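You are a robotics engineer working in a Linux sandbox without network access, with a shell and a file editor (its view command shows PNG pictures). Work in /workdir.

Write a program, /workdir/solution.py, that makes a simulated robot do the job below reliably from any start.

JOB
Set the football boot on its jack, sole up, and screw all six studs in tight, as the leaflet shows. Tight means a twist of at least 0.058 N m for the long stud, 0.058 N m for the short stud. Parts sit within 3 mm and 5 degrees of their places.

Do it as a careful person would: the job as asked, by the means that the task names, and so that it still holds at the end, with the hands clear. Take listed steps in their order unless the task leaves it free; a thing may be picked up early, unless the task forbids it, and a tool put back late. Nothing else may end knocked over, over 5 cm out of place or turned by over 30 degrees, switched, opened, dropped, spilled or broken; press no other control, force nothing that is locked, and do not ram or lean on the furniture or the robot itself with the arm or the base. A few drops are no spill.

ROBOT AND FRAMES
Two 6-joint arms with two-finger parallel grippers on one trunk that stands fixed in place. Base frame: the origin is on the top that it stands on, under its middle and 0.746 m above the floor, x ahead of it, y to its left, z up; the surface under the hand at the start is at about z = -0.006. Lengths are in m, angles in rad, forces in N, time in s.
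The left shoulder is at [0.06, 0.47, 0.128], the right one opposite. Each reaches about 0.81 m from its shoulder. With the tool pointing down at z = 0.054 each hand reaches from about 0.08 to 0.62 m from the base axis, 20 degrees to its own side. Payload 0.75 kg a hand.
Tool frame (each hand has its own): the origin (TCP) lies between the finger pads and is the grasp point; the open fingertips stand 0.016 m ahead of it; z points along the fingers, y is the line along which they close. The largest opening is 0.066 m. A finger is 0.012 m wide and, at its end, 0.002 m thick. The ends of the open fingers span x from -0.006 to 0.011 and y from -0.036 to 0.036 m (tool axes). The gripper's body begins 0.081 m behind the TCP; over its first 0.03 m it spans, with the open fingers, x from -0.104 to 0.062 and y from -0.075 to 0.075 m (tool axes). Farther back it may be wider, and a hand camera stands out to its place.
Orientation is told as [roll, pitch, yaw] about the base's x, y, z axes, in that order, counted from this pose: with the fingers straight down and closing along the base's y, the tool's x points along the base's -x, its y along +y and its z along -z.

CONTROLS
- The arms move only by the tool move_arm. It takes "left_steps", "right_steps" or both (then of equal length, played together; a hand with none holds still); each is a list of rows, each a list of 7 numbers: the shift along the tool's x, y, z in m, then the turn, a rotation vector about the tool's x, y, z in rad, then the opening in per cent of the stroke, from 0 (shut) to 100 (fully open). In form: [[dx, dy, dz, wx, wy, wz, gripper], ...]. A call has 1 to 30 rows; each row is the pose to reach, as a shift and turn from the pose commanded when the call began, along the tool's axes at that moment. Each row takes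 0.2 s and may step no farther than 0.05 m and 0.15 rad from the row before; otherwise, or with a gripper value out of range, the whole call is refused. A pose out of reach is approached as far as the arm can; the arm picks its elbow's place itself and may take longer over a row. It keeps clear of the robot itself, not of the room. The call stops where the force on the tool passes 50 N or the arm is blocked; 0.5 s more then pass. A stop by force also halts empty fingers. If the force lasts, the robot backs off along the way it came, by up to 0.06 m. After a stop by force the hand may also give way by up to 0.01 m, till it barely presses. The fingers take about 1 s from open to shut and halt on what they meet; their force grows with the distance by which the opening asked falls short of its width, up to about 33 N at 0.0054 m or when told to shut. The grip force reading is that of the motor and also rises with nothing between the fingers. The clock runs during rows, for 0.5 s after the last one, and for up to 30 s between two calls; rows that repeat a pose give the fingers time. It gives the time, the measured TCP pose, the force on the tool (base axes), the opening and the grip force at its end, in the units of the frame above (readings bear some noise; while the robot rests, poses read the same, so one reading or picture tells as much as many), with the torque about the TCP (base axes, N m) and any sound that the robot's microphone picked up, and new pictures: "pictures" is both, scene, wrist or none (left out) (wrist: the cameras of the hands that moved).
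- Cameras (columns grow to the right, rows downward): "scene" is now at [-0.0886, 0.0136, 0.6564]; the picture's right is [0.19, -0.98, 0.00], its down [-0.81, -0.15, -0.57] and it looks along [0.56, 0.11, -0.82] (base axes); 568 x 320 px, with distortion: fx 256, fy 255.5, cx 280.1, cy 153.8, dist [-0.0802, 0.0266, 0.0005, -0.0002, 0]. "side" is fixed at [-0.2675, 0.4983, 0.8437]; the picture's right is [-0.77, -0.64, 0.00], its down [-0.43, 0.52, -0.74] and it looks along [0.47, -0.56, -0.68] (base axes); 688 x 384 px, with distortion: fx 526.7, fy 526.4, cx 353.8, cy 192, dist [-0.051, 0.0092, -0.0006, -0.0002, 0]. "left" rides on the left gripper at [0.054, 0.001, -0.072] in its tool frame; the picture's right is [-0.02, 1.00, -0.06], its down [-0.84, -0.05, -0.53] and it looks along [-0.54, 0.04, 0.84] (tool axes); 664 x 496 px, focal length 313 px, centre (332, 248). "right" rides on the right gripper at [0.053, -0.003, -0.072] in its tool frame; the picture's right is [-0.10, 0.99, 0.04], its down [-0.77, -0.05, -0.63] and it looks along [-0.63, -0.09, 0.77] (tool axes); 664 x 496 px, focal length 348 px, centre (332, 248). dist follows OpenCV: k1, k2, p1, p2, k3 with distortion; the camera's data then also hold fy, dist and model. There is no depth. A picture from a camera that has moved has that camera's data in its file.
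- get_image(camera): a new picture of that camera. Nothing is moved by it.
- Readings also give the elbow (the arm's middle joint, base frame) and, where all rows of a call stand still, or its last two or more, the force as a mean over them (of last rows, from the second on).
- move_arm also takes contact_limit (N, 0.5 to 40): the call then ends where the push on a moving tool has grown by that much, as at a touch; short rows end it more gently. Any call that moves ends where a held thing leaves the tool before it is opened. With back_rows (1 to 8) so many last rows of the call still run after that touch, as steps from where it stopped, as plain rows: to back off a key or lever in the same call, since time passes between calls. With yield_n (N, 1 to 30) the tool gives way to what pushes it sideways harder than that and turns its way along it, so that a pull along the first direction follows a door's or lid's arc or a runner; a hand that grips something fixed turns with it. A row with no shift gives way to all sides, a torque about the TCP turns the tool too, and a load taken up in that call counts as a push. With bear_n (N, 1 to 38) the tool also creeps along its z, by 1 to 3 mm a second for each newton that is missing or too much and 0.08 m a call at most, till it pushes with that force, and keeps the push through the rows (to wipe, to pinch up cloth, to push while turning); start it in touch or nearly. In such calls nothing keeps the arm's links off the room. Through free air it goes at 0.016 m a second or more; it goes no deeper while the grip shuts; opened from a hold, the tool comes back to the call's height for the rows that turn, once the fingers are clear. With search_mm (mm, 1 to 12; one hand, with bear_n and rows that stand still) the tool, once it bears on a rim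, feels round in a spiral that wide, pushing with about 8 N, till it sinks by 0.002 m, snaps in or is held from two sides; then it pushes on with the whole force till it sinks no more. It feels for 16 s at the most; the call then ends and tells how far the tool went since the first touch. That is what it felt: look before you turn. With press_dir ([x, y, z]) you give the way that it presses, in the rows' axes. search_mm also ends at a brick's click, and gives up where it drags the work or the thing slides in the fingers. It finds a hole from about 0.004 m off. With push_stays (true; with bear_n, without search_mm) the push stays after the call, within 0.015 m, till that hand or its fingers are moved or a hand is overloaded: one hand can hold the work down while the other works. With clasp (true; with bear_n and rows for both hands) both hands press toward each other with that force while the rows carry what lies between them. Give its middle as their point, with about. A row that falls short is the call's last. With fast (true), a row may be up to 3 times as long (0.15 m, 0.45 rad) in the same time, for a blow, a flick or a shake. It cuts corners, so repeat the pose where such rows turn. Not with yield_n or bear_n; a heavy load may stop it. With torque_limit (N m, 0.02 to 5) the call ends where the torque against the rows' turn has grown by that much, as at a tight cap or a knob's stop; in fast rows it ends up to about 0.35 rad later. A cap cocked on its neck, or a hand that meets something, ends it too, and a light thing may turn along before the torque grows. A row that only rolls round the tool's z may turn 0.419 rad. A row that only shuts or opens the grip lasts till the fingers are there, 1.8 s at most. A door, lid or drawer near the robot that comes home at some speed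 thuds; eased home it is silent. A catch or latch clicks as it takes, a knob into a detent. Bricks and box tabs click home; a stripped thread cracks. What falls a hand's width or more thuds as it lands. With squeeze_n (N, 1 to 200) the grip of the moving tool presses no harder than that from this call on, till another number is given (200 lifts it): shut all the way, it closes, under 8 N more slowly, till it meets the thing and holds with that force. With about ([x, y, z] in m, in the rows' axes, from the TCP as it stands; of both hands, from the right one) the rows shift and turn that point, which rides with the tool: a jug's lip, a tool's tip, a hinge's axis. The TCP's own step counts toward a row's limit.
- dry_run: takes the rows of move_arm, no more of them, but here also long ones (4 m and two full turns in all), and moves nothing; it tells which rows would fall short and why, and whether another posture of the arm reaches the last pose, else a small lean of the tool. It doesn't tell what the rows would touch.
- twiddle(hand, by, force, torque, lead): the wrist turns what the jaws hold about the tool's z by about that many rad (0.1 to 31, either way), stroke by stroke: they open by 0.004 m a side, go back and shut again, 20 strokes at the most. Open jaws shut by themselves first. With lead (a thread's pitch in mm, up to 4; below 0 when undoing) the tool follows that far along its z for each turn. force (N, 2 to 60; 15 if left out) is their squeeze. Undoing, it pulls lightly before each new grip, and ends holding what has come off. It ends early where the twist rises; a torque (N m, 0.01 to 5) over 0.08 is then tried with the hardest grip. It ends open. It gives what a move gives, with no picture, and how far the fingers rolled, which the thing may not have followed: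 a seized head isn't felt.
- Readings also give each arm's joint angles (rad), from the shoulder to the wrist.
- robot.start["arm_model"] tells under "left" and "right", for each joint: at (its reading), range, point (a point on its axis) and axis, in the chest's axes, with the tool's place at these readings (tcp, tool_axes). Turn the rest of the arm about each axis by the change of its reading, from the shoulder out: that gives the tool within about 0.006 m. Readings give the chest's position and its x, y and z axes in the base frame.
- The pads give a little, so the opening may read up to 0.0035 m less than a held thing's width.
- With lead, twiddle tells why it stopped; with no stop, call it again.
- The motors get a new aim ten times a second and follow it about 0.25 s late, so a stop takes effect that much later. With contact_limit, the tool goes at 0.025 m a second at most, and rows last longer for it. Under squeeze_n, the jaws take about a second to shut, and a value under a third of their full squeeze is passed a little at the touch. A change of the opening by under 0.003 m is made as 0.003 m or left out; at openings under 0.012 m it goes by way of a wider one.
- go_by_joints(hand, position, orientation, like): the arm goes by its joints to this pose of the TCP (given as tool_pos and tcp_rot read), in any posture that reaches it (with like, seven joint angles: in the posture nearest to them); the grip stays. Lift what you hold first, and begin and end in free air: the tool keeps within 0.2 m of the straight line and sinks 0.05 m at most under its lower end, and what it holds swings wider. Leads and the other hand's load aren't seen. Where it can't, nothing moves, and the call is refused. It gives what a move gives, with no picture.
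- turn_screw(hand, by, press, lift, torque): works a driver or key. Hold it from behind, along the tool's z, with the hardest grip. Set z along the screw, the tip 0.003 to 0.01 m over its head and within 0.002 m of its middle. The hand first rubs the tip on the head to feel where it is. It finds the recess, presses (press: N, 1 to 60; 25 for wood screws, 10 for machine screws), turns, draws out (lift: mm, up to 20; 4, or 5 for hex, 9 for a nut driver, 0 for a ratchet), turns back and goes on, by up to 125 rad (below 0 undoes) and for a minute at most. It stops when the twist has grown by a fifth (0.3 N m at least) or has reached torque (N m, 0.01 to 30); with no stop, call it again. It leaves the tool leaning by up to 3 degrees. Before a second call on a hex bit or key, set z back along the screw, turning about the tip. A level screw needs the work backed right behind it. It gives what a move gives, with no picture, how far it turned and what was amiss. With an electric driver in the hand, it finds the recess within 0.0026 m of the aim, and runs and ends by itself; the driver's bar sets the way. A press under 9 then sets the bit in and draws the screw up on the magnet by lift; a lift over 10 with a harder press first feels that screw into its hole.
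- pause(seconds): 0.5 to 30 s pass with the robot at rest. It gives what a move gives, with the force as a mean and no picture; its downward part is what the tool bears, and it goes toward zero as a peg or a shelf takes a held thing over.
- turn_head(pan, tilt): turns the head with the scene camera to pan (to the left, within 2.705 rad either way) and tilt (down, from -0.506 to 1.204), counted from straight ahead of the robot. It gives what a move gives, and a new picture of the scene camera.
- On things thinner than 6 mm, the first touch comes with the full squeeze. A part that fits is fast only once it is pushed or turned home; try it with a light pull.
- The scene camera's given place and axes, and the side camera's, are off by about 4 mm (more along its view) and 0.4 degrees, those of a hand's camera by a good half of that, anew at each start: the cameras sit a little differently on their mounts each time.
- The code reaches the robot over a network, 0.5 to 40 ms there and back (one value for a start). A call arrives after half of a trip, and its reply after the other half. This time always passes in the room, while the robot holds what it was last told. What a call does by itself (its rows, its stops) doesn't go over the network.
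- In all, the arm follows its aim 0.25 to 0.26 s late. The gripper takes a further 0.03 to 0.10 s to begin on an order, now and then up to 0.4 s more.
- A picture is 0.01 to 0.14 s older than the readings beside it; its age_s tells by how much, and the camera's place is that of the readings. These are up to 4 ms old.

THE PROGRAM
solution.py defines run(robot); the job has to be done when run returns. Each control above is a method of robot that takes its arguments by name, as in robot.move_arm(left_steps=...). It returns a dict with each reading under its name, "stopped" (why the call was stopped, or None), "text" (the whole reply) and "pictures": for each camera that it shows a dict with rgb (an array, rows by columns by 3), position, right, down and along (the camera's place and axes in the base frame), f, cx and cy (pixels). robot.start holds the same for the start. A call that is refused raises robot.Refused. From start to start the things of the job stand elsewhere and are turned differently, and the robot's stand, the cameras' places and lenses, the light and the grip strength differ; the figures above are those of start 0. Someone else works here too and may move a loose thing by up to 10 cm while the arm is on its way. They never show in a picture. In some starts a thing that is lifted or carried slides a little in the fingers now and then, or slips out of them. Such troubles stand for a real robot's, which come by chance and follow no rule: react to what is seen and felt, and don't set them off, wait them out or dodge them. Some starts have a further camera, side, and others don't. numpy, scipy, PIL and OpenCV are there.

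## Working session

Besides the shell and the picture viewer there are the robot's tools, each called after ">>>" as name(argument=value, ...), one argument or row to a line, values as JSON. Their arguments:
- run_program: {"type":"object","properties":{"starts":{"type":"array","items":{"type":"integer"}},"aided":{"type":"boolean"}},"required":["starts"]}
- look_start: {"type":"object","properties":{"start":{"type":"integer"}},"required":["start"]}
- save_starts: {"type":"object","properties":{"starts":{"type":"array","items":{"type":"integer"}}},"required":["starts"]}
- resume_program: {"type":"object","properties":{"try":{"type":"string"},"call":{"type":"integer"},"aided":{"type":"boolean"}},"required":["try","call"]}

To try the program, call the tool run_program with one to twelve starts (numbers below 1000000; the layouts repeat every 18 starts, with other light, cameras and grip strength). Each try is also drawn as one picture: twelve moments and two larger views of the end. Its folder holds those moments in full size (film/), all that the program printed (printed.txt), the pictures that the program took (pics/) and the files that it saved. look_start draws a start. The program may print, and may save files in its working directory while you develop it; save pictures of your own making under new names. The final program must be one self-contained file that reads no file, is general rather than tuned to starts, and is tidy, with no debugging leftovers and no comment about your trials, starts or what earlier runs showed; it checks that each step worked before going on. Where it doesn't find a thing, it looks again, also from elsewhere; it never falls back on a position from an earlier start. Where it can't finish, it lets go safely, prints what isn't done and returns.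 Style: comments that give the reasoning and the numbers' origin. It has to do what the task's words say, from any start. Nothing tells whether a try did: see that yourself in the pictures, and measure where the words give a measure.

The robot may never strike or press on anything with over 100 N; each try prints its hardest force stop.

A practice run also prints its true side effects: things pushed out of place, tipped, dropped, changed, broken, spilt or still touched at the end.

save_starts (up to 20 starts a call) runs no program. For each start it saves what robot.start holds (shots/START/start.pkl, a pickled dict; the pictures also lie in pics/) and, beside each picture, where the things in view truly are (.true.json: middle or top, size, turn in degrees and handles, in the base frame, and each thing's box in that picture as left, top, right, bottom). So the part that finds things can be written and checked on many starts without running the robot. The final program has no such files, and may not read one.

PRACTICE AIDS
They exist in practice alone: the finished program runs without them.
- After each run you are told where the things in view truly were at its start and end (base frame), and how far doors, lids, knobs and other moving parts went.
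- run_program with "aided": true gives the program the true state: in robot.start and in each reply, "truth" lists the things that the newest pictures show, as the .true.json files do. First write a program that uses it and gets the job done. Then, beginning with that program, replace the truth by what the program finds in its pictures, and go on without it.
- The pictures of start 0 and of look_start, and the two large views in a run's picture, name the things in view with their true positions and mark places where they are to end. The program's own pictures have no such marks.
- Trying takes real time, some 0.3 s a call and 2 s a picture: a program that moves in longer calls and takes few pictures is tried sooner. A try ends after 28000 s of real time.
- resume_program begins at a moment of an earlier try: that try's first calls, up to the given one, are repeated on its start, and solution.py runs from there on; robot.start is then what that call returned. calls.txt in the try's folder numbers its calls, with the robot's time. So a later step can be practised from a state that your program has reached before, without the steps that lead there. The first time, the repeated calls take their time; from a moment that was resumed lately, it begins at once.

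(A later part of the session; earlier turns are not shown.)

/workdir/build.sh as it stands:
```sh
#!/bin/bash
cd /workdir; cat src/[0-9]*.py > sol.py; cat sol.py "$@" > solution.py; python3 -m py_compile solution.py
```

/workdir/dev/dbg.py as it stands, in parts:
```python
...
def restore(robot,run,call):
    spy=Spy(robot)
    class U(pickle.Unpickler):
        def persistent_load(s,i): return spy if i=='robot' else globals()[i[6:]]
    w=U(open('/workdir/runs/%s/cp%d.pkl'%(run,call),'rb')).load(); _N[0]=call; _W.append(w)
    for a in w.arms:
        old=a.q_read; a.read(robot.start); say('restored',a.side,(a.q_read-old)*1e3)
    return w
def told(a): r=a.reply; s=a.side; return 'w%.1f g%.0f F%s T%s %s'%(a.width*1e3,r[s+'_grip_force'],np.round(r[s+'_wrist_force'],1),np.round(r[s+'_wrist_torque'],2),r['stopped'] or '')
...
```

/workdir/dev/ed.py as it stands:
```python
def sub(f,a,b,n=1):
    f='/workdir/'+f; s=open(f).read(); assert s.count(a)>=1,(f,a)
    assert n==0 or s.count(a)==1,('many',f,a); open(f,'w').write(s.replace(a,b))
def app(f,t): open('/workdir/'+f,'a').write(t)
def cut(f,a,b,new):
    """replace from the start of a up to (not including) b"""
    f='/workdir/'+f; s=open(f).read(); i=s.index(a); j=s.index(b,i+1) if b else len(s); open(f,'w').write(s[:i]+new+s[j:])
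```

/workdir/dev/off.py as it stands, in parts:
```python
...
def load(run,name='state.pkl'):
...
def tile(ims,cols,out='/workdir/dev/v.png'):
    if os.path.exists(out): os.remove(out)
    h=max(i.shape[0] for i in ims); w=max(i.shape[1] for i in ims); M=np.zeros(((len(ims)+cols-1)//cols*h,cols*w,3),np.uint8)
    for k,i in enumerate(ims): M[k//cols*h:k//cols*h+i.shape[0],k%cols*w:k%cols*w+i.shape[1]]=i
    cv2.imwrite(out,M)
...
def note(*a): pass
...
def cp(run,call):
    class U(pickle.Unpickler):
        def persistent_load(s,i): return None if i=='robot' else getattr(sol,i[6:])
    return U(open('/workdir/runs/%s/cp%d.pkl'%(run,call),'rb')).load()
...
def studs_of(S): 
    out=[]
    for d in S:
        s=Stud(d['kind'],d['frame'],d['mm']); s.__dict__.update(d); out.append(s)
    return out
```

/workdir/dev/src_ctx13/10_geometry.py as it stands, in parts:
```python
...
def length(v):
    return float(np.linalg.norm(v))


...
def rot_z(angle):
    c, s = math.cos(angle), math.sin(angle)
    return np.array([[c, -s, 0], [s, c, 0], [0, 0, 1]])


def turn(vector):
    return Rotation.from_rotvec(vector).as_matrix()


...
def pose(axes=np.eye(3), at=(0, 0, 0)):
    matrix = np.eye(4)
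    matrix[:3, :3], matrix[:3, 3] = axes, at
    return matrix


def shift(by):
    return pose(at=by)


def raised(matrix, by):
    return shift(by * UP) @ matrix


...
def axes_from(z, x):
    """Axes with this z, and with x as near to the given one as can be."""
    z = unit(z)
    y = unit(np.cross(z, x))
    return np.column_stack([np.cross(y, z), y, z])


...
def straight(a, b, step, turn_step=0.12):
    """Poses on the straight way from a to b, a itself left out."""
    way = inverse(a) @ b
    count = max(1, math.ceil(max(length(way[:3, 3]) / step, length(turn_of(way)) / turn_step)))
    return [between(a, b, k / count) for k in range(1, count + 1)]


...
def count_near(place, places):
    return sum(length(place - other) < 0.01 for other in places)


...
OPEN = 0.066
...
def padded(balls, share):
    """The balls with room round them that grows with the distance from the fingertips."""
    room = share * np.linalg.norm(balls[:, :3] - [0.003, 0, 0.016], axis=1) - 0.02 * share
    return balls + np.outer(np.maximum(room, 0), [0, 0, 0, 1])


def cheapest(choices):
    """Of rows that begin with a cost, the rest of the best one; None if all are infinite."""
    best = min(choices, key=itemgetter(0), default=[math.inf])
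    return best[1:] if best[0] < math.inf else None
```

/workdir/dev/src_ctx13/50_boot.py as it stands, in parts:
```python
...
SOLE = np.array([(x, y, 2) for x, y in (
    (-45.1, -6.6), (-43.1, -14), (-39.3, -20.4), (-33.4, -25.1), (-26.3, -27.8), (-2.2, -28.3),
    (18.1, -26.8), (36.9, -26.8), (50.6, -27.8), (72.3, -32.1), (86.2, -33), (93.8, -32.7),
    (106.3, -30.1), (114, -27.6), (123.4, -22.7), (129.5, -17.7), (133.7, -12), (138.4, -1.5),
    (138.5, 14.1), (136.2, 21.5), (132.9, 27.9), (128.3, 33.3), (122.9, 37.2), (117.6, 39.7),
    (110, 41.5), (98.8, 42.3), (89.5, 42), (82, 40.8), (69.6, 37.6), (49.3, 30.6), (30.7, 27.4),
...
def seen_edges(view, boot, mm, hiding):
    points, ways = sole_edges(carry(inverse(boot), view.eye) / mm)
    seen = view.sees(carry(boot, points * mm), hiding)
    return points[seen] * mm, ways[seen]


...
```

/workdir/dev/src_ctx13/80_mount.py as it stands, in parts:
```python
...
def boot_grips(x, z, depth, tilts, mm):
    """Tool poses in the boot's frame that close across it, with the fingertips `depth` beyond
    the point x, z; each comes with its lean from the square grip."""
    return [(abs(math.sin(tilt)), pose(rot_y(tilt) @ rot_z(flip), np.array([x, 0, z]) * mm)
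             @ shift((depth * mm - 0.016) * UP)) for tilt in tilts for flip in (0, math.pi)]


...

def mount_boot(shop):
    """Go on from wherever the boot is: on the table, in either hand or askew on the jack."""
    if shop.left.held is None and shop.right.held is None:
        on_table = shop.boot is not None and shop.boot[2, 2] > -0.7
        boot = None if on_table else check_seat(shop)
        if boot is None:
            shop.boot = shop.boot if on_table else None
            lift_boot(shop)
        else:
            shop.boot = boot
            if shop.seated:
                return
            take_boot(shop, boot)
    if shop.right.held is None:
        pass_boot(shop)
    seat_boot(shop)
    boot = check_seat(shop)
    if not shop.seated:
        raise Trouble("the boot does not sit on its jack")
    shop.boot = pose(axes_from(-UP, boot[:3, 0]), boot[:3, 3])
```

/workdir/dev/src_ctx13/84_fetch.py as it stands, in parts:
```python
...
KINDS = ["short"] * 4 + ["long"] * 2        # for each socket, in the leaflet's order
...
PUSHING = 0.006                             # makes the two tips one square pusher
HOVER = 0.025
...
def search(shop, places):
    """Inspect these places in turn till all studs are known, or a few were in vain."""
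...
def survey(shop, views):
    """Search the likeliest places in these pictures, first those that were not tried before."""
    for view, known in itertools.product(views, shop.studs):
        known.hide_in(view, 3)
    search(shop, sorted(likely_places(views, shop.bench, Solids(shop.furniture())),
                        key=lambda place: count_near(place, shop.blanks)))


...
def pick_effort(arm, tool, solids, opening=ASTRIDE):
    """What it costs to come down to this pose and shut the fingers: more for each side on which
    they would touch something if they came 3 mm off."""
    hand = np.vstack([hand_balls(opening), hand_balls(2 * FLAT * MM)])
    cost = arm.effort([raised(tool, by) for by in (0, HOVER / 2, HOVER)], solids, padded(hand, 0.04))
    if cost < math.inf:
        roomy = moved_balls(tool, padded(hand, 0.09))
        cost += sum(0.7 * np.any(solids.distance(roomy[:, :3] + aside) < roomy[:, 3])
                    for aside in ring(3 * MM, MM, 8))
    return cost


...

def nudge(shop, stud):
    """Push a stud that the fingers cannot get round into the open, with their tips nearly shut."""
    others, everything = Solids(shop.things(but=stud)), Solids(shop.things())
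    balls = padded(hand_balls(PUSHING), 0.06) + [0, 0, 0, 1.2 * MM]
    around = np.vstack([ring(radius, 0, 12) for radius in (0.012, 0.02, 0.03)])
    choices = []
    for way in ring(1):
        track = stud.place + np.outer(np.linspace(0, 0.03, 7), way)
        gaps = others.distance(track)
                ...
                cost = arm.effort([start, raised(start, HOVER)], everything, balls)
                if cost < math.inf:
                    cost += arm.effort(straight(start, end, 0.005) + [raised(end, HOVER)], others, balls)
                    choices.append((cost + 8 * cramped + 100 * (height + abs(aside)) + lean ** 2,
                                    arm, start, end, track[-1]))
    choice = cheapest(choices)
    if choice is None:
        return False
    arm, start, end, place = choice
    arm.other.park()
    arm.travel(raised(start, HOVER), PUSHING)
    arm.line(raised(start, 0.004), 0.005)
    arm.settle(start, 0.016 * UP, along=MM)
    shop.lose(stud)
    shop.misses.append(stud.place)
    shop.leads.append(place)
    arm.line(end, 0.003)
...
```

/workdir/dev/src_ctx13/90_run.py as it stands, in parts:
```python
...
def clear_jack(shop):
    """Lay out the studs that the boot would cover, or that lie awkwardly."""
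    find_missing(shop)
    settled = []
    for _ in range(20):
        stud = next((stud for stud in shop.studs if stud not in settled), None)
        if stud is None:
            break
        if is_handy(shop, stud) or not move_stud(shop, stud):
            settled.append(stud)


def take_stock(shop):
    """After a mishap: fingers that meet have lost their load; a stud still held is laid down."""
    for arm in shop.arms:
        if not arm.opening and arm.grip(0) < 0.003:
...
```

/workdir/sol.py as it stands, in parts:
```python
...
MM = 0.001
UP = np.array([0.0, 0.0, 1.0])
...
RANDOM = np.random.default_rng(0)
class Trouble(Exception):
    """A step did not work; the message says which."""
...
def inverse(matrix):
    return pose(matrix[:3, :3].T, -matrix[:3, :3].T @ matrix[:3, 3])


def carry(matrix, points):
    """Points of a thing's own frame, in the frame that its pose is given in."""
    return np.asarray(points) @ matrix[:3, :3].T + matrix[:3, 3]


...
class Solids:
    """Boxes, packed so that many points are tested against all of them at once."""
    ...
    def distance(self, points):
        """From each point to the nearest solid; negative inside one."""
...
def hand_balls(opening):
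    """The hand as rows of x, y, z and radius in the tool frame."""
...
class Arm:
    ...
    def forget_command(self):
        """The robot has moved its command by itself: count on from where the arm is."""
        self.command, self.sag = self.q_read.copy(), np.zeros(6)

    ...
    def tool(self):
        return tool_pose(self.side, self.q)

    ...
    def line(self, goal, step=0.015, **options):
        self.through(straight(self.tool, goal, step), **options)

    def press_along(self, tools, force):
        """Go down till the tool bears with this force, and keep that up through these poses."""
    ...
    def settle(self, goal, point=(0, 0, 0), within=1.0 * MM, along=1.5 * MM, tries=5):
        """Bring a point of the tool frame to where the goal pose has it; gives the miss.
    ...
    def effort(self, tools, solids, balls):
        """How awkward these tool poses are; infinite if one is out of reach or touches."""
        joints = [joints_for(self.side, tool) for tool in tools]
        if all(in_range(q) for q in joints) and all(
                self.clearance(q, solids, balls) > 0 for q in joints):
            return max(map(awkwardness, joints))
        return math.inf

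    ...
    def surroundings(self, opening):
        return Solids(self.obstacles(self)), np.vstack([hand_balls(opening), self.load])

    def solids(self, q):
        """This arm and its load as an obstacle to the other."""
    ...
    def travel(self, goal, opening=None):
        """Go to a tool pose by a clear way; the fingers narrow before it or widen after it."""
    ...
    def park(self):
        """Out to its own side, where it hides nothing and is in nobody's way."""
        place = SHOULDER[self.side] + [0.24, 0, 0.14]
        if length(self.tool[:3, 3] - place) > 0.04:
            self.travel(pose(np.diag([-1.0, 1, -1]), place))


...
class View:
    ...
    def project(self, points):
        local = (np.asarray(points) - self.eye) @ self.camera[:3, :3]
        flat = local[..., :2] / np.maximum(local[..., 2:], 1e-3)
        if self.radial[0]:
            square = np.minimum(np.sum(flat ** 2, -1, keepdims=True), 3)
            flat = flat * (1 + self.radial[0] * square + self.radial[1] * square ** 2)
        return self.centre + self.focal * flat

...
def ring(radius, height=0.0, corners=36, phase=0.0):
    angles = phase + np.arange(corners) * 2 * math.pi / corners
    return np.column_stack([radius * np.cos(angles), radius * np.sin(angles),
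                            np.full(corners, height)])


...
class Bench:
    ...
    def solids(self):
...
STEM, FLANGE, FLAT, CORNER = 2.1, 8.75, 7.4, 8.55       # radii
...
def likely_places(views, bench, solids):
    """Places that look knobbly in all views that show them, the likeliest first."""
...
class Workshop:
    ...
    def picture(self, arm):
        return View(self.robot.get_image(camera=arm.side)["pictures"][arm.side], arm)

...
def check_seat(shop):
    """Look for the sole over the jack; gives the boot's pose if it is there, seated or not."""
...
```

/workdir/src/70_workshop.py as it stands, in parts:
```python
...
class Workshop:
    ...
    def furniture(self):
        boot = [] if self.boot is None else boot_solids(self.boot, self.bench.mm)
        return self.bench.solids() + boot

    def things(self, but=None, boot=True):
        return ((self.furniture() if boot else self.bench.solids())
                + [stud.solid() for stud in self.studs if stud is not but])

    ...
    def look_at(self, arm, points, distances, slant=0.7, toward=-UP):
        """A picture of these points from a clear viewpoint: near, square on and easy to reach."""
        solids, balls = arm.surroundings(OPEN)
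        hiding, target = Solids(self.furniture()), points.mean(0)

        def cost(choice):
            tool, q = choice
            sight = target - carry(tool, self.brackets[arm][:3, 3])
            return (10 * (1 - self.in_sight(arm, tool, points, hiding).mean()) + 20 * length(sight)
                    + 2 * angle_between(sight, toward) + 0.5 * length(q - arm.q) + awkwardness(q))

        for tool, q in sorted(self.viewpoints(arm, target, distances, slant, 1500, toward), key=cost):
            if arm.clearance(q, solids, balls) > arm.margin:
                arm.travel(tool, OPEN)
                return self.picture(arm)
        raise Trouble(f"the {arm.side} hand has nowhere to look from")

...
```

```bash
cd /workdir && cat > dev/e40.py <<'E'

def run(robot):
    shop=restore(robot,'051_start137',120); a=shop.right; J=inverse(shop.bench.jack)
    balls=hand_balls(a.width); P=carry(a.tool,balls[:,:3]); g=Solids(shop.bench.solids()).distance(P)-balls[:,3]
    print(told(a),carry(J,a.tool[:3,3])*1e3)
    for k in np.argsort(g)[:8]: print('gap %.1f'%(g[k]*1e3),balls[k]*1e3,carry(J,P[k])*1e3)
    shop.picture(a)
E
./build.sh dev/dbg.py dev/e40.py
```

```text
(no output)
```

>>> resume_program(
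  try="051_start137",
  call=119,
)

```text
start 137: the program ran to its end; ended at 294 s after 1 calls; force stops 0; side effects: the hand isn't clear of stud; picture: runs/054_start137/film.png
truly, at the start (base frame, m): football boot middle [0.359, 0.169, 0.03], turned 176.0 degrees; long stud middle [0.336, -0.126, -0.001], turned 157.0 degrees; long stud middle [0.253, -0.013, 0.008], turned 175.0 degrees; short stud middle [0.357, -0.234, -0.001], turned 121.0 degrees; short stud middle [0.155, 0.024, -0.001], turned 52.0 degrees; short stud middle [0.247, -0.091, 0.008], turned -151.0 degrees; short stud middle [0.106, -0.209, -0.001], turned -177.0 degrees; leaflet middle [0.522, -0.101, 0.124], turned -100.0 degrees
truly, at the end (base frame, m): football boot middle [0.359, 0.169, 0.03], turned 176.0 degrees; long stud middle [0.343, -0.311, -0.001], turned -89.0 degrees; long stud middle [0.165, 0.089, -0.001], turned 152.0 degrees; short stud middle [0.357, -0.234, -0.001], turned 121.0 degrees; short stud middle [0.118, 0.142, -0.001], turned 31.0 degrees; short stud middle [0.222, -0.083, 0.008], turned 177.0 degrees; short stud middle [0.106, -0.209, -0.001], turned -177.0 degrees; leaflet middle [0.522, -0.101, 0.124], turned -100.0 degrees
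w7.0 g0 F[-2.6 -7.   2.9] T[-0.03  0.09  0.08]  [ 76.85 -11.37  49.69]
gap -0.2 [ 7.7 -3.5 16.   0. ] [ 60.22 -14.59  43.32]
gap 0.5 [ 7.7 -5.8 16.   0. ] [ 59.96 -16.81  43.85]
gap 0.6 [ 7.7  3.5 16.   0. ] [61.01 -7.83 41.69]
gap 0.9 [ 7.7  5.8 16.   0. ] [61.26 -5.6  41.16]
gap 1.4 [ 8.78 -3.9  12.    0.24] [ 61.99 -14.31  47.07]
gap 1.5 [ 8.78 -7.17 12.    0.24] [ 61.62 -17.47  47.83]
gap 2.2 [ 8.78  3.9  12.    0.24] [62.86 -6.77 45.26]
gap 2.6 [ 8.78  7.17 12.    0.24] [63.23 -3.61 44.5 ]
```

```bash
cd /workdir/dev && python3 - <<'E'
from ed import *
sub('src/70_workshop.py','''        solids, balls = arm.surroundings(OPEN)
        hiding, target''','''        solids, balls = arm.surroundings(OPEN)
        # The fingers may open only on arrival, so nothing must stand between them either.
        balls = np.vstack([balls, hand_balls(OPEN / 2), hand_balls(0)])
        hiding, target''')
sub('src/84_fetch.py','''    """Search the likeliest places in these pictures, first those that were not tried before."""
''','''    """Search the likeliest places in these pictures; each look in vain moves one down the list."""
''')
sub('src/84_fetch.py','''    search(shop, sorted(likely_places(views, shop.bench, Solids(shop.furniture())),
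                        key=lambda place: count_near(place, shop.blanks)))
''','''    places = likely_places(views, shop.bench, Solids(shop.furniture()))
    ranks = [rank * 4 ** count_near(place, shop.blanks) for rank, place in enumerate(places, 1)]
    search(shop, [places[k] for k in np.argsort(ranks)])
''')
sub('src/84_fetch.py','hand_balls(2 * FLAT * MM)])','hand_balls(min(opening, 2 * FLAT * MM))])')
cut('src/84_fetch.py','def nudge(shop, stud):','    arm, start, end, place = choice','''def pushes(shop, stud, count):
    """Rows of cost, arm, first and last tool pose, and the stud's new place: ways to push it,
    out of so many random ones in each direction."""
    others, everything = Solids(shop.things(but=stud)), Solids(shop.things())
    balls = padded(hand_balls(PUSHING), 0.06) + [0, 0, 0, 1.2 * MM]
    around = np.vstack([ring(radius, 0, 12) for radius in (0.012, 0.02, 0.03)])
    for way in ring(1):
        track = stud.place + np.outer(np.linspace(0, 0.03, 7), way)
        gaps = others.distance(track)
        cramped = np.mean(others.distance(track[-1] + around) < 0.004)
        for _ in range(count if gaps.min() > gaps[0] - MM else 0):
            height, aside, lean = RANDOM.uniform([-0.006, -0.003, 0], [0.0045, 0.003, 1.1])
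            axes = (turn(lean ** 2 * RANDOM.choice(ring(1))) @ axes_from(-UP, way)
                    @ rot_z(RANDOM.integers(4) * math.pi / 2))
            tool = pose(axes, stud.place + height * UP + aside * np.cross(UP, way))
            start, end = (shift(by * way) @ tool @ shift([-0.003, 0, -0.016]) for by in (-0.02, 0.018))
            cost = 8 * cramped + 100 * (height + abs(aside)) + lean ** 2
            for arm in shop.arms:
                if arm.effort([start] + straight(start, end, 0.005) + [raised(end, HOVER)],
                              others, balls) < math.inf:
                    yield cost + pick_effort(arm, start, everything, PUSHING), arm, start, end, track[-1]


def nudge(shop, stud):
    """Push a stud that the fingers cannot get round into the open, with their tips nearly shut."""
    choice = cheapest(pushes(shop, stud, 80)) or cheapest(pushes(shop, stud, 400))
    if choice is None:
        return False
''')
E
grep -n "def count_near" -A4 ../src/10_geometry.py; grep -n "def ring" -A6 ../src/10_geometry.py; grep -n "def straight" -A8 ../src/10_geometry.py; cd .. && ./build.sh dev/dbg.py && cd dev && cat > t69.py <<'E'
from off import *
import time
for run,call in (('051_start137',120),('052_start155',51)):
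    w=cp(run,call); J=inverse(w.bench.jack)
    s=min(w.studs,key=lambda s:length(carry(J,s.place)-[.06,-.02,0])); print(carry(J,s.place)*1e3)
    for n in (80,80,400):
        t=time.time(); c=sorted(pushes(w,s,n),key=itemgetter(0)); print(n,len(c),'%.1fs'%(time.time()-t))
        for r in c[:4]: print('   %.2f %.2f'%(r[0],pick_effort(r[1],r[2],Solids(w.things()),PUSHING)),r[1].side,carry(J,r[4])*1e3,J[:3,:3]@r[2][:3,2])
E
python3 t69.py
```

```text
88:def count_near(place, places):
89-    return sum(length(place - other) < 0.01 for other in places)
90-
91-
92-def grid(*axes):
74:def straight(a, b, step, turn_step=0.12):
75-    """Poses on the straight way from a to b, a itself left out."""
76-    way = inverse(a) @ b
77-    count = max(1, math.ceil(max(length(way[:3, 3]) / step, length(turn_of(way)) / turn_step)))
78-    return [between(a, b, k / count) for k in range(1, count + 1)]
79-
80-
81-def varied(matrix, changes):
82-    """One pose for each row of changes: a shift and a turn, in the pose's own axes."""
[ 63.81 -29.97  16.49]
80 3 4.2s
   2.00 0.90 right [ 57.53 -59.31  16.49] [-0.76  0.03 -0.65]
   3.55 2.49 right [ 62.72 -59.95  16.49] [-0.78 -0.11 -0.61]
   inf inf right [79.75 -4.56 16.49] [-0.72  0.03 -0.69]
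80 5 4.1s
   2.77 1.67 right [ 52.53 -57.77  16.49] [-0.64  0.4  -0.65]
   4.14 1.00 right [75.09 -2.18 16.49] [-0.52  0.67 -0.53]
   4.16 3.03 right [ 52.53 -57.77  16.49] [-0.46  0.6  -0.66]
   4.68 1.50 right [70.09 -0.64 16.49] [-0.48 -0.07 -0.88]
400 9 20.1s
   4.95 2.13 right [70.09 -0.64 16.49] [-0.78  0.03 -0.62]
   5.39 2.51 right [70.09 -0.64 16.49] [-0.67 -0.22 -0.71]
   5.65 2.61 right [70.09 -0.64 16.49] [-0.8  -0.11 -0.59]
   inf inf right [ 57.53 -59.31  16.49] [-0.59  0.37 -0.72]
[70.58 -2.41 16.46]
80 11 2.8s
   0.83 0.04 right [ 69.35 -32.39  16.46] [-0.37 -0.19 -0.91]
   1.91 0.28 right [71.8  27.56 16.46] [-0.42  0.54 -0.73]
   2.04 0.76 right [71.8  27.56 16.46] [-0.54 -0.07 -0.84]
   2.05 0.07 right [ 64.17 -31.72  16.46] [-0.61 -0.47 -0.64]
80 7 3.0s
   1.34 0.05 right [ 79.68 -31.    16.46] [-0.47 -0.52 -0.71]
   2.12 0.14 right [ 69.35 -32.39  16.46] [-0.75 -0.24 -0.62]
   3.47 1.25 right [ 64.17 -31.72  16.46] [-0.76 -0.1  -0.64]
   3.70 2.43 right [ 74.58 -32.14  16.46] [-0.38  0.02 -0.93]
400 58 14.1s
   1.20 0.07 right [ 74.58 -32.14  16.46] [-0.54 -0.28 -0.8 ]
   1.21 0.03 right [ 69.35 -32.39  16.46] [-0.33 -0.17 -0.93]
   1.45 0.07 right [ 79.68 -31.    16.46] [-0.49 -0.26 -0.83]
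   1.49 0.07 right [ 79.68 -31.    16.46] [-0.51 -0.27 -0.82]
```

```bash
cd /workdir/dev && python3 - <<'E'
from ed import *
sub('src/84_fetch.py','pushes(shop, stud, 80))','pushes(shop, stud, 160))')
sub('src/90_run.py','''            settled.append(stud)

''','''            settled.append(stud)
    # One that a second search does not turn up may be hidden by the boot itself.
    if len(shop.studs) < len(KINDS) and not shop.setbacks:
        raise Trouble("a stud is not to be seen")

''')
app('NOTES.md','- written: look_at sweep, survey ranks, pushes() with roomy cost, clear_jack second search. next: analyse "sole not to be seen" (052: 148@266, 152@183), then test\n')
E
cd .. && ./build.sh dev/dbg.py; bash dev/l.sh 052_start148 245 290 170; echo;  bash dev/l.sh 052_start152 165 200 170; echo; bash dev/l.sh 051_start134 175 200 170;  echo; bash dev/l.sh 051_start136 860 875 170
```

```text
245 pick 41 right short 1.253 [0.45 0.32 0.23] [ 3.73 -3.4 -25.94] 1.120 est y-75 t89 | truth None
249 gripped [ 0.4 -0.43 0.35] 0.016
254 in hand 42 0.445 0.449 [-0.44 -0.14 0.54] est y102 t0 | truth None
254 so 0.445 0.446 [-0.47 -0.14 -0. ] [0. 0. 0.29]
254 socket 42 0.708 [ 0.74 -0.1 -0.33]
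262 down [-0.11 -0.99 0.67] [ 1.02 0.64 -1.75] w15.2 g33 F[ 0.1 -0.1 4.5] T[-0.02 0.07 -0.08]
264 in hand 43 0.427 0.427 [ 0.31 -0.16 0.29] est y86 t0 | truth None
264 so 0.427 0.424 [ 0.3 -0.17 -0. ] [ 0. -0. -0.03]
264 socket 43 0.000 [0. 0. 0.]
266 TROUBLE the sole is not to be seen where it should be
270 seated 44 0.705 [-0.58 1.36 -0.46] [0. 0. 0.01]
270 checkpoint 270 started
277 socket 45 0.722 [ 1.3 -0.43 -0.23]
277 socket 46 0.637 [ 0.41 -0.39 -0.37]
277 standing 45 0.555 0.655 [ 0.24 -0.26 9.82] gap 4.245 0.025 est y145 t0 | truth None

167 gripped [ 0.28 -1.22 -0.46] 0.015
171 in hand 39 0.403 0.464 [-0.25 -0.28 2.74] est y68 t1 | truth None
171 so 0.464 0.469 [-0.25 -0.28 2.74] [-0. -0. -0.03]
171 socket 39 0.739 [-0.35 -0.18 0.59]
179 down [ 0.3 -0.89 -0.36] [ 0.22 -0.02 -1.57] w14.8 g34 F[-0.4 -2.3 6.7] T[-0.01 0.22 0.05]
181 in hand 40 0.453 0.455 [ 0.55 -0.07 0.55] est y54 t0 | truth None
181 so 0.453 0.451 [ 0.54 -0.11 -0.02] [ 0. -0. -0.01]
181 socket 40 0.000 [0. 0. 0.]
183 TROUBLE the sole is not to be seen where it should be
186 seated 41 0.706 [-0.19 -0.42 -0.96] [-0.01 -0.01 -0.02]
186 checkpoint 186 started
190 socket 42 0.719 [-0.17 -0.37 0.03]
190 socket 43 0.650 [-0.89 -0.2 -0.34]
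190 standing 42 0.604 0.645 [ 0.18 -0.15 10.83] gap 5.576 -0.038 est y116 t0 | truth None

175 in hand 38 0.420 0.426 [ 0.22 -0.78 1.32] est y71 t1 | truth None
175 so 0.420 0.416 [ 0.25 -0.78 -0.01] [-0. -0. -0.03]
175 socket 38 0.698 [-0.05 -0.12 0.28]
183 down [-0.95 -0.02 0.27] [2. 0.05 0.24] w14.8 g32 F[-2.2 -0.4 7. ] T[-0.03 0.09 -0.06]
185 in hand 39 0.453 0.451 [0.05 0.02 0.45] est y57 t0 | truth None
185 so 0.453 0.449 [0.03 0. 0. ] [-0. -0. -0.01]
185 socket 39 0.000 [0. 0. 0.]
187 TROUBLE the sole is not to be seen where it should be
190 seated 40 0.692 [ 0.82 2.52 -2.73] [ 0. -0.02 -0.04]
190 checkpoint 190 started
194 socket 41 0.637 [-0.89 -0.25 -0.58]
194 socket 42 0.706 [-0.05 0.7 0.12]
194 standing 41 0.638 0.596 [ 0.16 0.02 10.87] gap 5.600 0.034 est y118 t0 | truth None

861 readings 0.254 0.058 0.091 5.160
868 socket 78 0.711 [ 1.02 -0.24 0.1 ]
868 socket 79 0.255 [ 1.98 1.11 -0.5 ]
868 TROUBLE the sole is not to be seen where it should be
870 seated 80 0.751 [-0.62 -0.6 0.6 ] [0. 0. 0.03]
870 checkpoint 870 started
874 socket 81 0.759 [-0.1 -0.57 0.37]
874 socket 82 0.686 [ 0.03 -0.83 0.01]
874 standing 81 0.462 0.293 [0.47 0.17 5.8 ] gap 0.362 0.050 est y99 t0 | truth None
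```

```bash
cd /workdir && sed -n '/^def seen_edges/,$p' src/50_boot.py; grep -h " socket " runs/05[12]_*/log.txt runs/040_*/log.txt | awk '{print $5}' | sort -n | head -30 | tr '\n' ' '; cd dev; cat > t69.py <<'E'
from off import *
ims=[]
for run,no in (('052_start148',43),('052_start152',40),('051_start134',39),('051_start136',79)):
    w,V,S=load(run); v=V[no]; w.studs=studs_of(v.studs); w.boot=v.boot
    P=seen_edges(v,w.boot,w.bench.mm,Solids(w.things(boot=False)))[0]; print(len(P))
    im=v.rgb[...,::-1].copy()
    for u in v.project(carry(w.boot,P)): cv2.circle(im,(int(u[0]),int(u[1])),1,(255,0,255),-1)
    ims.append(cv2.resize(im,None,fx=.6,fy=.6,interpolation=cv2.INTER_AREA))
tile(ims,4)
E
python3 t69.py
```

```text
def seen_edges(view, boot, mm, hiding):
    points, ways = sole_edges(carry(inverse(boot), view.eye) / mm)
    seen = view.sees(carry(boot, points * mm), hiding)
    return points[seen] * mm, ways[seen]


def track_sole(view, boot, mm, hiding):
    """The pose of a boot that lies within 6 mm of this one, and how well its sole fits."""
    points, ways = seen_edges(view, boot, mm, hiding)
    if len(points) < 20:
        return boot, 0.0
    middle = points.mean(0)
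    frame, edges = boot @ shift(middle), (points - middle, ways)
    # The unknowns: two shifts in the sole's plane, one along the line of sight, and the heading.
    changes = np.eye(6)[[0, 1, 2, 5]]
    changes[2, :3] = unit(carry(inverse(frame), view.eye))

    def score(rows, sigma=2.0):
        return view.edge_match(varied(frame, rows @ changes), *edges, sigma).mean(1)

    steps = np.arange(-6, 7) * MM
    rows = grid(steps, steps, [0], [-0.03, 0, 0.03]).reshape(-1, 4)
    best, _ = climb(score, rows[np.argmax(score(rows))], [0.5 * MM, 0.5 * MM, 1.5 * MM, 0.012], 6, 80)
    best, fit = climb(lambda rows: score(rows, 1.0), best, [0.2 * MM, 0.2 * MM, 0.75 * MM, 0.004], 6, 80)
    return varied(frame, best[None] @ changes)[0] @ shift(-middle), fit


def close_in(view, frame, edges, change, spread):
    """The frame, shifted and turned freely till its edges fit best, and that fit."""
    for sigma, share in ((5, 1), (2.5, 0.4), (1.2, 0.15)):
        change, fit = climb(lambda rows: view.edge_match(varied(frame, rows), *edges, sigma).mean(1),
                            change, share * np.array(spread), 10, 150)
    return varied(frame, change[None])[0], fit


def fit_held_sole(view, held, mm):
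    """The pose in the tool frame of a boot that may have slid or pivoted there, and its fit."""
    pads = shift(0.008 * UP)
    points, ways = sole_edges(carry(inverse(view.tool @ held), view.eye) / mm)
    edges = carry(inverse(pads) @ held, points * mm), ways @ held[:3, :3].T
    spread = [2 * MM, 0.7 * MM, 2 * MM, 0.035, 0.05, 0.035]
    frame, fit = max((close_in(view, view.tool @ pads, edges, pivot * np.eye(6)[4], spread)
                      for pivot in np.linspace(-0.4, 0.4, 11)), key=itemgetter(1))
    return inverse(view.tool) @ frame @ inverse(pads) @ held, fit


0.000 0.000 0.000 0.255 0.340 0.362 0.455 0.503 0.507 0.518 0.523 0.525 0.526 0.526 0.526 0.527 0.528 0.529 0.531 0.532 0.532 0.534 0.538 0.541 0.543 0.545 0.549 0.551 0.556 0.557 57
56
56
245
```

View /workdir/dev/v.png

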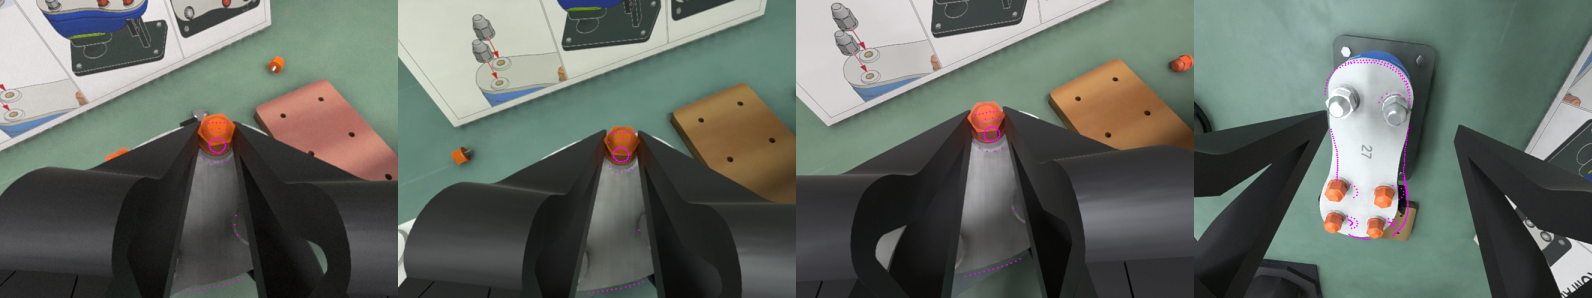

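```bash
cd /workdir && for r in 133 136 141; do n=$(grep "no hold" runs/051_start$r/log.txt | head -1 | awk '{print $1}'); echo == $r; awk -v a=$((n-7)) -v b=$((n+22)) '$1>=a && $1<=b' runs/051_start$r/log.txt | sed 's/^ *\([0-9]*\) *[0-9]* /\1 /; s/ \+/ /g; s/ sag.*//' | cut -c1-120; done
```

```text
== 133
280 regrip [-1.11 1.99 1.9 ] w13.0 g20 F[-3.2 -6.3 0.3] T[ 0.08 -0.12 0.12]
281 step 0 13.0 0.20
284 TROUBLE the fingers have no hold on the standing stud
284 checkpoint 284 started
289 socket 46 0.619 [-4.91 -0.06 -0.32]
289 socket 47 0.606 [-5.57 -0.33 0.76]
289 standing 46 0.625 0.571 [ 0.63 -0.04 6.13] gap 0.944 -0.005 est y95 t0 | truth None
297 regrip [-0.45 1.11 -0.69] w13.0 g19 F[ 0.4 0.4 -0.3] T[-0.04 0.02 -0.01]
298 step 0 13.9 0.44
301 readings 0.250 0.058 0.130 6.733
== 136
594 step 1 13.6 0.41
597 readings 0.252 0.238 0.130 5.164
598 step 1 12.8 0.15
601 TROUBLE the fingers have no hold on the standing stud
601 checkpoint 601 started
606 socket 60 0.609 [ 1.33 -0.36 -0.54]
606 socket 61 0.362 [-1.27 0.33 1.04]
606 standing 60 0.580 0.628 [1.01 0.23 2.91] gap -2.533 0.077 est y122 t0 | truth None
613 regrip [ 0.14 -0.15 -0.55] w13.9 g19 F[2.3 9.4 2.5] T[ 0.06 -0.01 -0.07]
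614 step 0 13.9 0.43
617 readings 0.309 0.238 0.130 5.242
== 141
672 readings 0.066 0.058 0.117 5.289
673 step 1 13.9 0.24
674 step 1 12.4 0.17
677 TROUBLE the fingers have no hold on the standing stud
677 checkpoint 677 started
682 socket 82 0.627 [-0.82 1.3 -0.71]
682 socket 83 0.687 [-2.44 1.14 -0.13]
682 standing 82 0.624 0.695 [-0.11 -0.1 5.16] gap -0.277 0.002 est y105 t0 | truth None
690 regrip [-0.79 -0.57 -0.09] w13.6 g18 F[0.7 1.5 0. ] T[-0.12 -0.08 0.03]
691 step 0 14.6 0.38
694 readings 0.250 0.058 0.117 5.376
```

```bash
cd /workdir && ls runs/052_start144 | grep -v "^v[0-9]\|^cp" ; python3 -c "
import json;d=json.load(open('shots/0/pics/000_scene.true.json'));print(json.dumps(d)[:900])"; for d in runs/040_* runs/05[12]_*; do echo -n "${d##*start} "; grep " seated " $d/log.txt | tail -1 | sed 's/.*seated//; s/ \+/ /g'; done
```

```text
calls.txt
film
film.png
log.txt
pics
printed.txt
solution.py
state.pkl
{"time_s": 0.0, "things": [{"name": "football boot", "centre": [0.278, 0.18, 0.034], "size": [0.182, 0.074, 0.08], "yaw": -162.0, "tilt": 180, "foot_top_z": [-0.006, 0.074], "box": [237, 135, 263, 200]}, {"name": "long stud", "centre": [0.246, -0.271, 0.002], "size": [0.015, 0.017, 0.023], "yaw": -180.0, "tilt": 90, "foot_top_z": [-0.006, 0.009], "box": [401, 203, 409, 211]}, {"name": "long stud", "centre": [0.353, -0.266, 0.002], "size": [0.015, 0.017, 0.023], "yaw": 103.0, "tilt": 90, "foot_top_z": [-0.006, 0.009], "box": [397, 170, 405, 177]}, {"name": "short stud", "centre": [0.303, 0.022, 0.011], "size": [0.015, 0.017, 0.02], "yaw": 146.0, "tilt": 90, "foot_top_z": [0.004, 0.019], "box": [300, 168, 306, 174]}, {"name": "short stud", "centre": [0.208, -0.091, 0.002], "size": [0.015, 0.017, 0.02], "yaw": 4.0, "tilt": 90, "foot_top_z": [-0.006, 0.009],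 "box": [336, 205, 343, 212]}, {"n
120  80 0.683 [ 0.74 0.56 -0.32] [0. 0. 0.03]
121  80 0.797 [-0.17 1.06 -0.65] [0. 0. 0.02]
122  81 0.767 [ 0.25 0.93 -0.27] [0. 0. 0.02]
123  84 0.775 [-0.42 -0.16 0.11] [0. 0. 0.03]
124  93 0.764 [-0.36 -0.81 -0.64] [0. 0. 0.03]
125  83 0.769 [ 0.21 1.01 -0.53] [0. 0. 0.03]
126  84 0.718 [ 0.73 0.61 -0.77] [0. 0. 0.03]
127  76 0.789 [-0.12 -0.29 -0.22] [0. 0. 0.03]
128  110 0.786 [ 0.15 -0.45 -0.36] [0. 0. 0.03]
129  82 0.799 [ 0.08 -0.84 0.46] [0. 0. 0.03]
130  80 0.753 [ 0.63 -0.37 -0.56] [0. 0. 0.03]
131  95 0.790 [ 0.34 0.49 -0.25] [0. 0. 0.03]
132  81 0.762 [ 0.17 0.73 -0.28] [0. 0. 0.03]
133  91 0.773 [-0.06 -0.03 0.33] [0. 0. 0.03]
134  80 0.787 [-0.29 0.51 0.86] [0. 0. 0.03]
135  127 0.114 [0.91 4.64 1.29] [0. 0. 0.03]
136  85 0.752 [-0.14 -0.52 0.67] [0. 0. 0.03]
137  110 0.689 [ 1.08 -1.71 -0.24] [0. 0. 0.06]
138  86 0.768 [ 0.57 0.1 -0.13] [0. 0. 0.03]
139  83 0.776 [-0.03 0.79 -0.68] [0. 0. 0.03]
140  92 0.774 [ 0.14 0.74 -1.29] [0. 0. 0.02]
141  100 0.728 [ 0.01 -0.03 0.07] [0. 0. 0.03]
142  78 0.759 [0.46 0.16 0.92] [0. 0. 0.02]
143  90 0.780 [-0.49 -0.12 0.19] [0. 0. 0.03]
144  95 0.792 [ 0.13 -0.77 -0.33] [0. 0. 0.03]
145  88 0.773 [0.04 0.05 0.39] [0. 0. 0.02]
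146  93 0.785 [ 0.97 -1. -0.91] [0. 0. 0.02]
147  97 0.761 [-0.94 -1.13 1.12] [0. 0. 0.03]
148  77 0.763 [-0.03 0.28 -0.45] [0. 0. 0.03]
149  93 0.757 [-0.05 0.32 0.12] [0. 0. 0.03]
150  79 0.779 [-0.09 0.46 0.08] [0. 0. 0.03]
151  106 0.732 [ 0.33 -0.96 -0.67] [0. 0. 0.03]
152  93 0.775 [-0.06 -1.69 0.37] [0. 0. 0.03]
153  83 0.777 [-0.43 0.83 -0.42] [0. 0. 0.03]
154  78 0.774 [-0.26 -0.37 0.3 ] [0. 0. 0.03]
155  238 0.804 [-0.27 1.46 -0.57] [0. 0. 0.02]
```

View /workdir/start0/pics/000_scene.png

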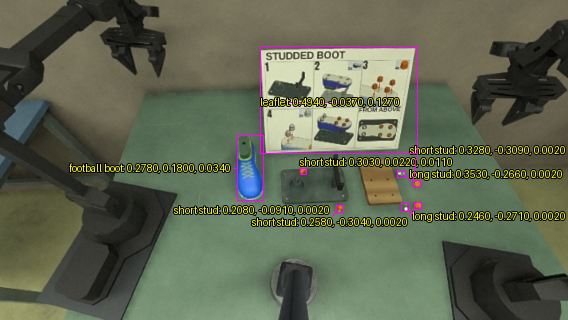

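```bash
cd /workdir && python3 -c "
import cv2,numpy as np
a=[cv2.imread('runs/%s/film.png'%r)[730:880,100:600] for r in ('051_start137','052_start155')]
cv2.imwrite('dev/v.png',cv2.resize(np.vstack(a),None,fx=2,fy=2,interpolation=cv2.INTER_CUBIC))"; grep -E " seated | TIGHT|caught\?|  push|readings" runs/051_start137/log.txt | sed 's/^ *\([0-9]*\) *[0-9]* /\1 /; s/ \+/ /g; s/ sag.*//' | cut -c1-130 | tail -14; grep " socket " runs/051_start137/log.txt | tail -8
```

```text
692 TIGHT short 2 4.658
714 caught? [0.11 0.28 1.46] [ 0.64 -0.34 -1.3 ] [ 0.39 -0.04 -0.92] w15.0 g33 F[ -2.7 -16.6 5.2] T[-0.21 0.03 0.13]
715 push 4.000 1.030 [1.06 0.04 0.19] w15.0 g33 F[ 0. 15.5 -1.8] T[ 0.11 -0.23 0.02]
783 readings 0.309 0.058 0.100 4.669
790 TIGHT long 4 4.669
813 caught? [ 1.18 -0.64 2.23] [-1.51 -1.51 -1.48] [-0.39 -0.21 -0.9 ] w14.7 g33 F[-8.9 9.9 4.2] T[0.03 0.08 0.18]
814 push 4.000 0.145 [ 0.2 -1.52 0.11] w14.7 g33 F[-4.8 10.4 2. ] T[-0.05 0.3 -0.18]
815 push 5.500 0.153 [ 0.2 -1.52 0.11] w14.7 g33 F[-6.2 11.5 0.4] T[ 0.16 0.29 -0.12]
816 push 7.000 0.113 [ 0.16 -1.72 0.11] w14.7 g33 F[-6.3 15.4 2.6] T[ 0.15 0.32 -0.16]
817 push 8.500 0.017 [ 0.04 -2.3 0.11] w15.0 g33 F[-5.6 14.8 3.7] T[ 0.12 0.28 -0.28]
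911 readings 0.266 0.238 0.100 5.162
915 readings 0.272 0.058 0.100 5.176
922 TIGHT long 5 5.176
924 seated 110 0.689 [ 1.08 -1.71 -0.24] [0. 0. 0.06]
 790 1209 socket 101 0.660 [ 1.33 -0.47  0.22]
 790 1209 socket 102 0.725 [0.96 1.08 0.18]
 804 1229 socket 104 0.661 [0.04 0.41 0.9 ]
 813 1240 socket 105 0.667 [-0.18 -1.06 -0.31]
 825 1258 socket 106 0.700 [ 0.48 -0.98  0.58]
 825 1258 socket 107 0.683 [ 1.33 -1.56 -0.64]
 922 1379 socket 108 0.681 [ 0.41 -0.11  0.67]
 922 1379 socket 109 0.654 [ 1.44 -0.79 -0.72]
```

View /workdir/dev/v.png

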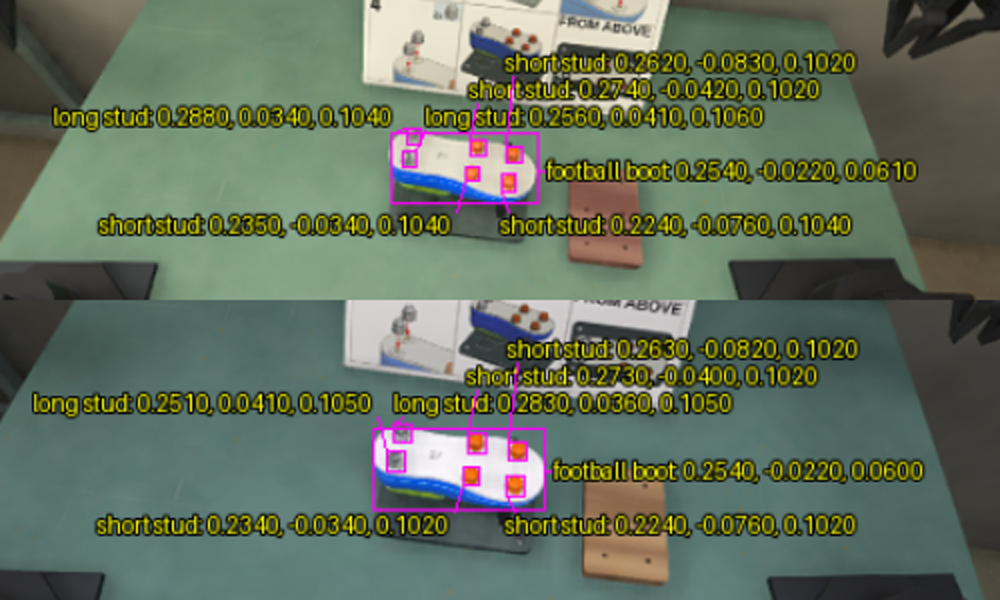

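```bash
cd /workdir && sed -n 1,75p src/50_boot.py && python3 - <<'E'
import sys; sys.path.insert(0,'dev')
from ed import *
sub('src/80_mount.py','''def mount_boot(shop):''','''def press_boot_down(shop):
    """Friction can hold the boot canted on its pin; a light press on its waist levels it."""
    mm, solids, balls = shop.bench.mm, Solids(shop.things()), padded(hand_balls(PUSHING), 0.1)
    tools = (shop.boot @ grip for _, grip in boot_grips(25, SOLE[0, 2], -6, (0, -0.3, 0.3), mm))
    choice = cheapest((arm.effort([tool, raised(tool, HOVER)], solids, balls), arm, tool)
                      for tool in tools for arm in shop.arms)
    if choice:
        arm, tool = choice
        arm.other.park()
        arm.travel(raised(tool, HOVER), PUSHING)
        arm.line(tool, 0.005)
        arm.settle(tool, 0.016 * UP)
        arm.press_along([arm.tool], 8)
        note("pressed", (arm.tool - tool)[:3, 3] * 1e3, arm)
        arm.line(raised(tool, HOVER), 0.006)


def mount_boot(shop):''')
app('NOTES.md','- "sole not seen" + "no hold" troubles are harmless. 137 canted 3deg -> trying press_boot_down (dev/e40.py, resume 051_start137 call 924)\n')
E
ls runs/051_start137/cp* | sort -V | tail -2; cat > dev/e40.py <<'E'

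def run(robot):
    shop=restore(robot,'051_start137',820); _N[0]=924
    for a in shop.arms: a.forget_command()
E
tail -4 runs/051_start137/calls.txt; tail -5 runs/051_start137/log.txt
```

```text
# ----------------------------------------------------------------- the boot
# Its frame: under the last's pin hole, on the plane that it stands on; x toward the toe.

# Cuts across the blue upper: x, y of the middle, half width, top.
UPPER = np.array([(-44, 0, 5, 40), (-40, 0, 14, 54), (-30, 0, 24, 60), (-15, 0, 27.5, 61),
                  (0, 0, 27.5, 61), (18, 0, 27, 62), (36, 0, 27, 63), (55, 1.5, 30, 59),
                  (75, 4, 35, 50), (95, 5.5, 37, 42), (112, 6.5, 34.5, 36), (126, 7, 27, 29),
                  (135, 7, 18, 20), (139, 7, 7, 13)])
WELT, LAST_TOP = 9.0, 80.0
# The mouths of the threaded inserts: four in the forefoot, then two in the heel.
SOCKETS = np.array([(x, y + side * apart, 0) for x, y, apart in
                    ((107.9, 6.1, 20.65), (62.7, 2.35, 20.65), (-18.2, 0, 17.1)) for side in (1, -1)])
INSERT, BOSS = 4.1, 9.6         # radii of the brass and of the raised ring round it
# The sole's outline, 2 mm back from the bosses.
SOLE = np.array([(x, y, 2) for x, y in (
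    (-45.1, -6.6), (-43.1, -14), (-39.3, -20.4), (-33.4, -25.1), (-26.3, -27.8), (-2.2, -28.3),
    (18.1, -26.8), (36.9, -26.8), (50.6, -27.8), (72.3, -32.1), (86.2, -33), (93.8, -32.7),
    (106.3, -30.1), (114, -27.6), (123.4, -22.7), (129.5, -17.7), (133.7, -12), (138.4, -1.5),
    (138.5, 14.1), (136.2, 21.5), (132.9, 27.9), (128.3, 33.3), (122.9, 37.2), (117.6, 39.7),
    (110, 41.5), (98.8, 42.3), (89.5, 42), (82, 40.8), (69.6, 37.6), (49.3, 30.6), (30.7, 27.4),
    (21.9, 26.8), (5.6, 28.1), (-25.5, 28.2), (-33.4, 25.3), (-39.3, 20.4), (-43, 14.3), (-45, 6.6))])


def stadium(back, front, radius, heights):
    return np.vstack([ring(radius, z, 12) + [x, 0, 0] for z in heights
                      for x in (back + radius, front - radius)])


def boot_pieces():
    """The boot as convex pieces of 48 points each: those of sole, upper, and collar with last."""
    angles = np.linspace(0, math.pi, 24)
    reach = (np.abs(np.cos(angles)) ** 2.8 + np.sin(angles) ** 2.8) ** (-1 / 2.8)   # a squarish arch
    x, middle, half, top = UPPER.T[:, :, None]
    layers = []
    for height in (2 + 0 * top, top):
        cuts = np.stack([x + 0 * angles, middle + half * reach * np.cos(angles),
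                         WELT + (height - WELT) * reach * np.sin(angles)], -1)
        layers.append(np.hstack([cuts[:-1], cuts[1:]]))
    return *layers, np.array([stadium(-36, 46, 19, (60, 63)), stadium(-30, 40, 13, (62, LAST_TOP))])


PIECES = boot_pieces()


def boot_solids(frame, mm):
    parts = [((-46, -28, 2), (62, 28, 50), 24), ((-42, -22, 2), (60, 22, 64), 20),
             ((-31, -13.5, 2), (41, 13.5, LAST_TOP), 13), ((52, -33, 2), (140, 44, 28), 34),
             ((40, -24, 2), (118, 33, 42), 24), ((40, -20, 2), (88, 25, 54), 18)]
    return [box(frame, np.array(low) * mm, np.array(high) * mm, rounding * mm)
            for low, high, rounding in parts]


def boot_balls(mm):
    points = np.vstack([SOLE[::2], PIECES[1][::2, 27::4].reshape(-1, 3), PIECES[2][1, 24::2]])
    return np.column_stack([points, np.full(len(points), 3)]) * mm


def blue_patch(view, bench):
    """The largest blue patch on the table, with the gaps that the laces leave closed."""
    blue = is_blue(blur(view.rgb, 0.7)).astype(np.uint8) * view.free
    rows, columns = np.nonzero(blue)
    places = view.on_level(np.column_stack([columns, rows]), bench.table + 0.02)
    blue[rows, columns] = np.all(np.abs(places[:, :2] - [0.3, 0]) < [0.35, 0.5], 1)
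    if bench.leaflet is not None:       # it has pictures of the boot
        blue[rows, columns] &= ~Solids(bench.sheet()).hide(view.eye, places)
    labels, _ = ndimage.label(cv2.dilate(blue, np.ones((7, 7))))
    blue *= labels == 1 + np.argmax(np.bincount(labels.ravel(), blue.ravel(), 2)[1:])
    size = 3 + 2 * int(blue.sum() ** 0.5 / 40)
    return cv2.morphologyEx(blue, cv2.MORPH_CLOSE, np.ones((size, size)))


def blue_overlap(view, patch, boot, mm):
    """0 to 1: how well the blue of a boot at this pose would cover the patch."""
    eye = carry(inverse(boot), view.eye)[2] / mm
    order = (0, 1, 2) if eye > 62 else (0, 2, 1) if eye > WELT else (2, 1, 0)    # far to near
runs/051_start137/cp790.pkl
runs/051_start137/cp820.pkl
922 1521.5 s get_image
923 1526.6 s move_arm
924 1526.7 s get_image
925 1533.4 s move_arm
 922 1379 socket 108 0.681 [ 0.41 -0.11  0.67]
 922 1379 socket 109 0.654 [ 1.44 -0.79 -0.72]
 922 1379 standing 108 0.472 0.459 [ 0.75 -0.05  4.92] gap -0.355 0.020 est y136 t0 | truth None
 922 1379 TIGHT long 5 5.176
 924 1382 seated 110 0.689 [ 1.08 -1.71 -0.24] [0.   0.   0.06]
```

```bash
cd /workdir && cat > dev/e40.py <<'E'

def run(robot):
    shop=restore(robot,'051_start137',820); _N[0]=925
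    for a in shop.arms: a.forget_command(); a.opening=OPEN
    shop.boot=check_seat(shop)
    press_boot_down(shop)
    check_seat(shop)
    for a in shop.arms: a.park()
E
./build.sh dev/dbg.py dev/e40.py
```

```text
(no output)
```

>>> resume_program(
  try="051_start137",
  call=925,
)

```text
start 137: the program ran to its end; ended at 1564 s after 15 calls; force stops 1, the hardest at 52 N; side effects: none; picture: runs/055_start137/film.png
truly, at the start (base frame, m): football boot middle [0.359, 0.169, 0.03], turned 176.0 degrees; long stud middle [0.336, -0.126, -0.001], turned 157.0 degrees; long stud middle [0.253, -0.013, 0.008], turned 175.0 degrees; short stud middle [0.357, -0.234, -0.001], turned 121.0 degrees; short stud middle [0.155, 0.024, -0.001], turned 52.0 degrees; short stud middle [0.247, -0.091, 0.008], turned -151.0 degrees; short stud middle [0.106, -0.209, -0.001], turned -177.0 degrees; leaflet middle [0.522, -0.101, 0.124], turned -100.0 degrees
truly, at the end (base frame, m): football boot middle [0.254, -0.022, 0.061], turned -101.0 degrees; long stud middle [0.254, 0.041, 0.106], turned -51.0 degrees; long stud middle [0.287, 0.035, 0.104], turned 169.0 degrees; short stud middle [0.274, -0.041, 0.102], turned -72.0 degrees; short stud middle [0.224, -0.076, 0.103], turned -74.0 degrees; short stud middle [0.235, -0.034, 0.103], turned 104.0 degrees; short stud middle [0.262, -0.083, 0.102], turned -73.0 degrees
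```

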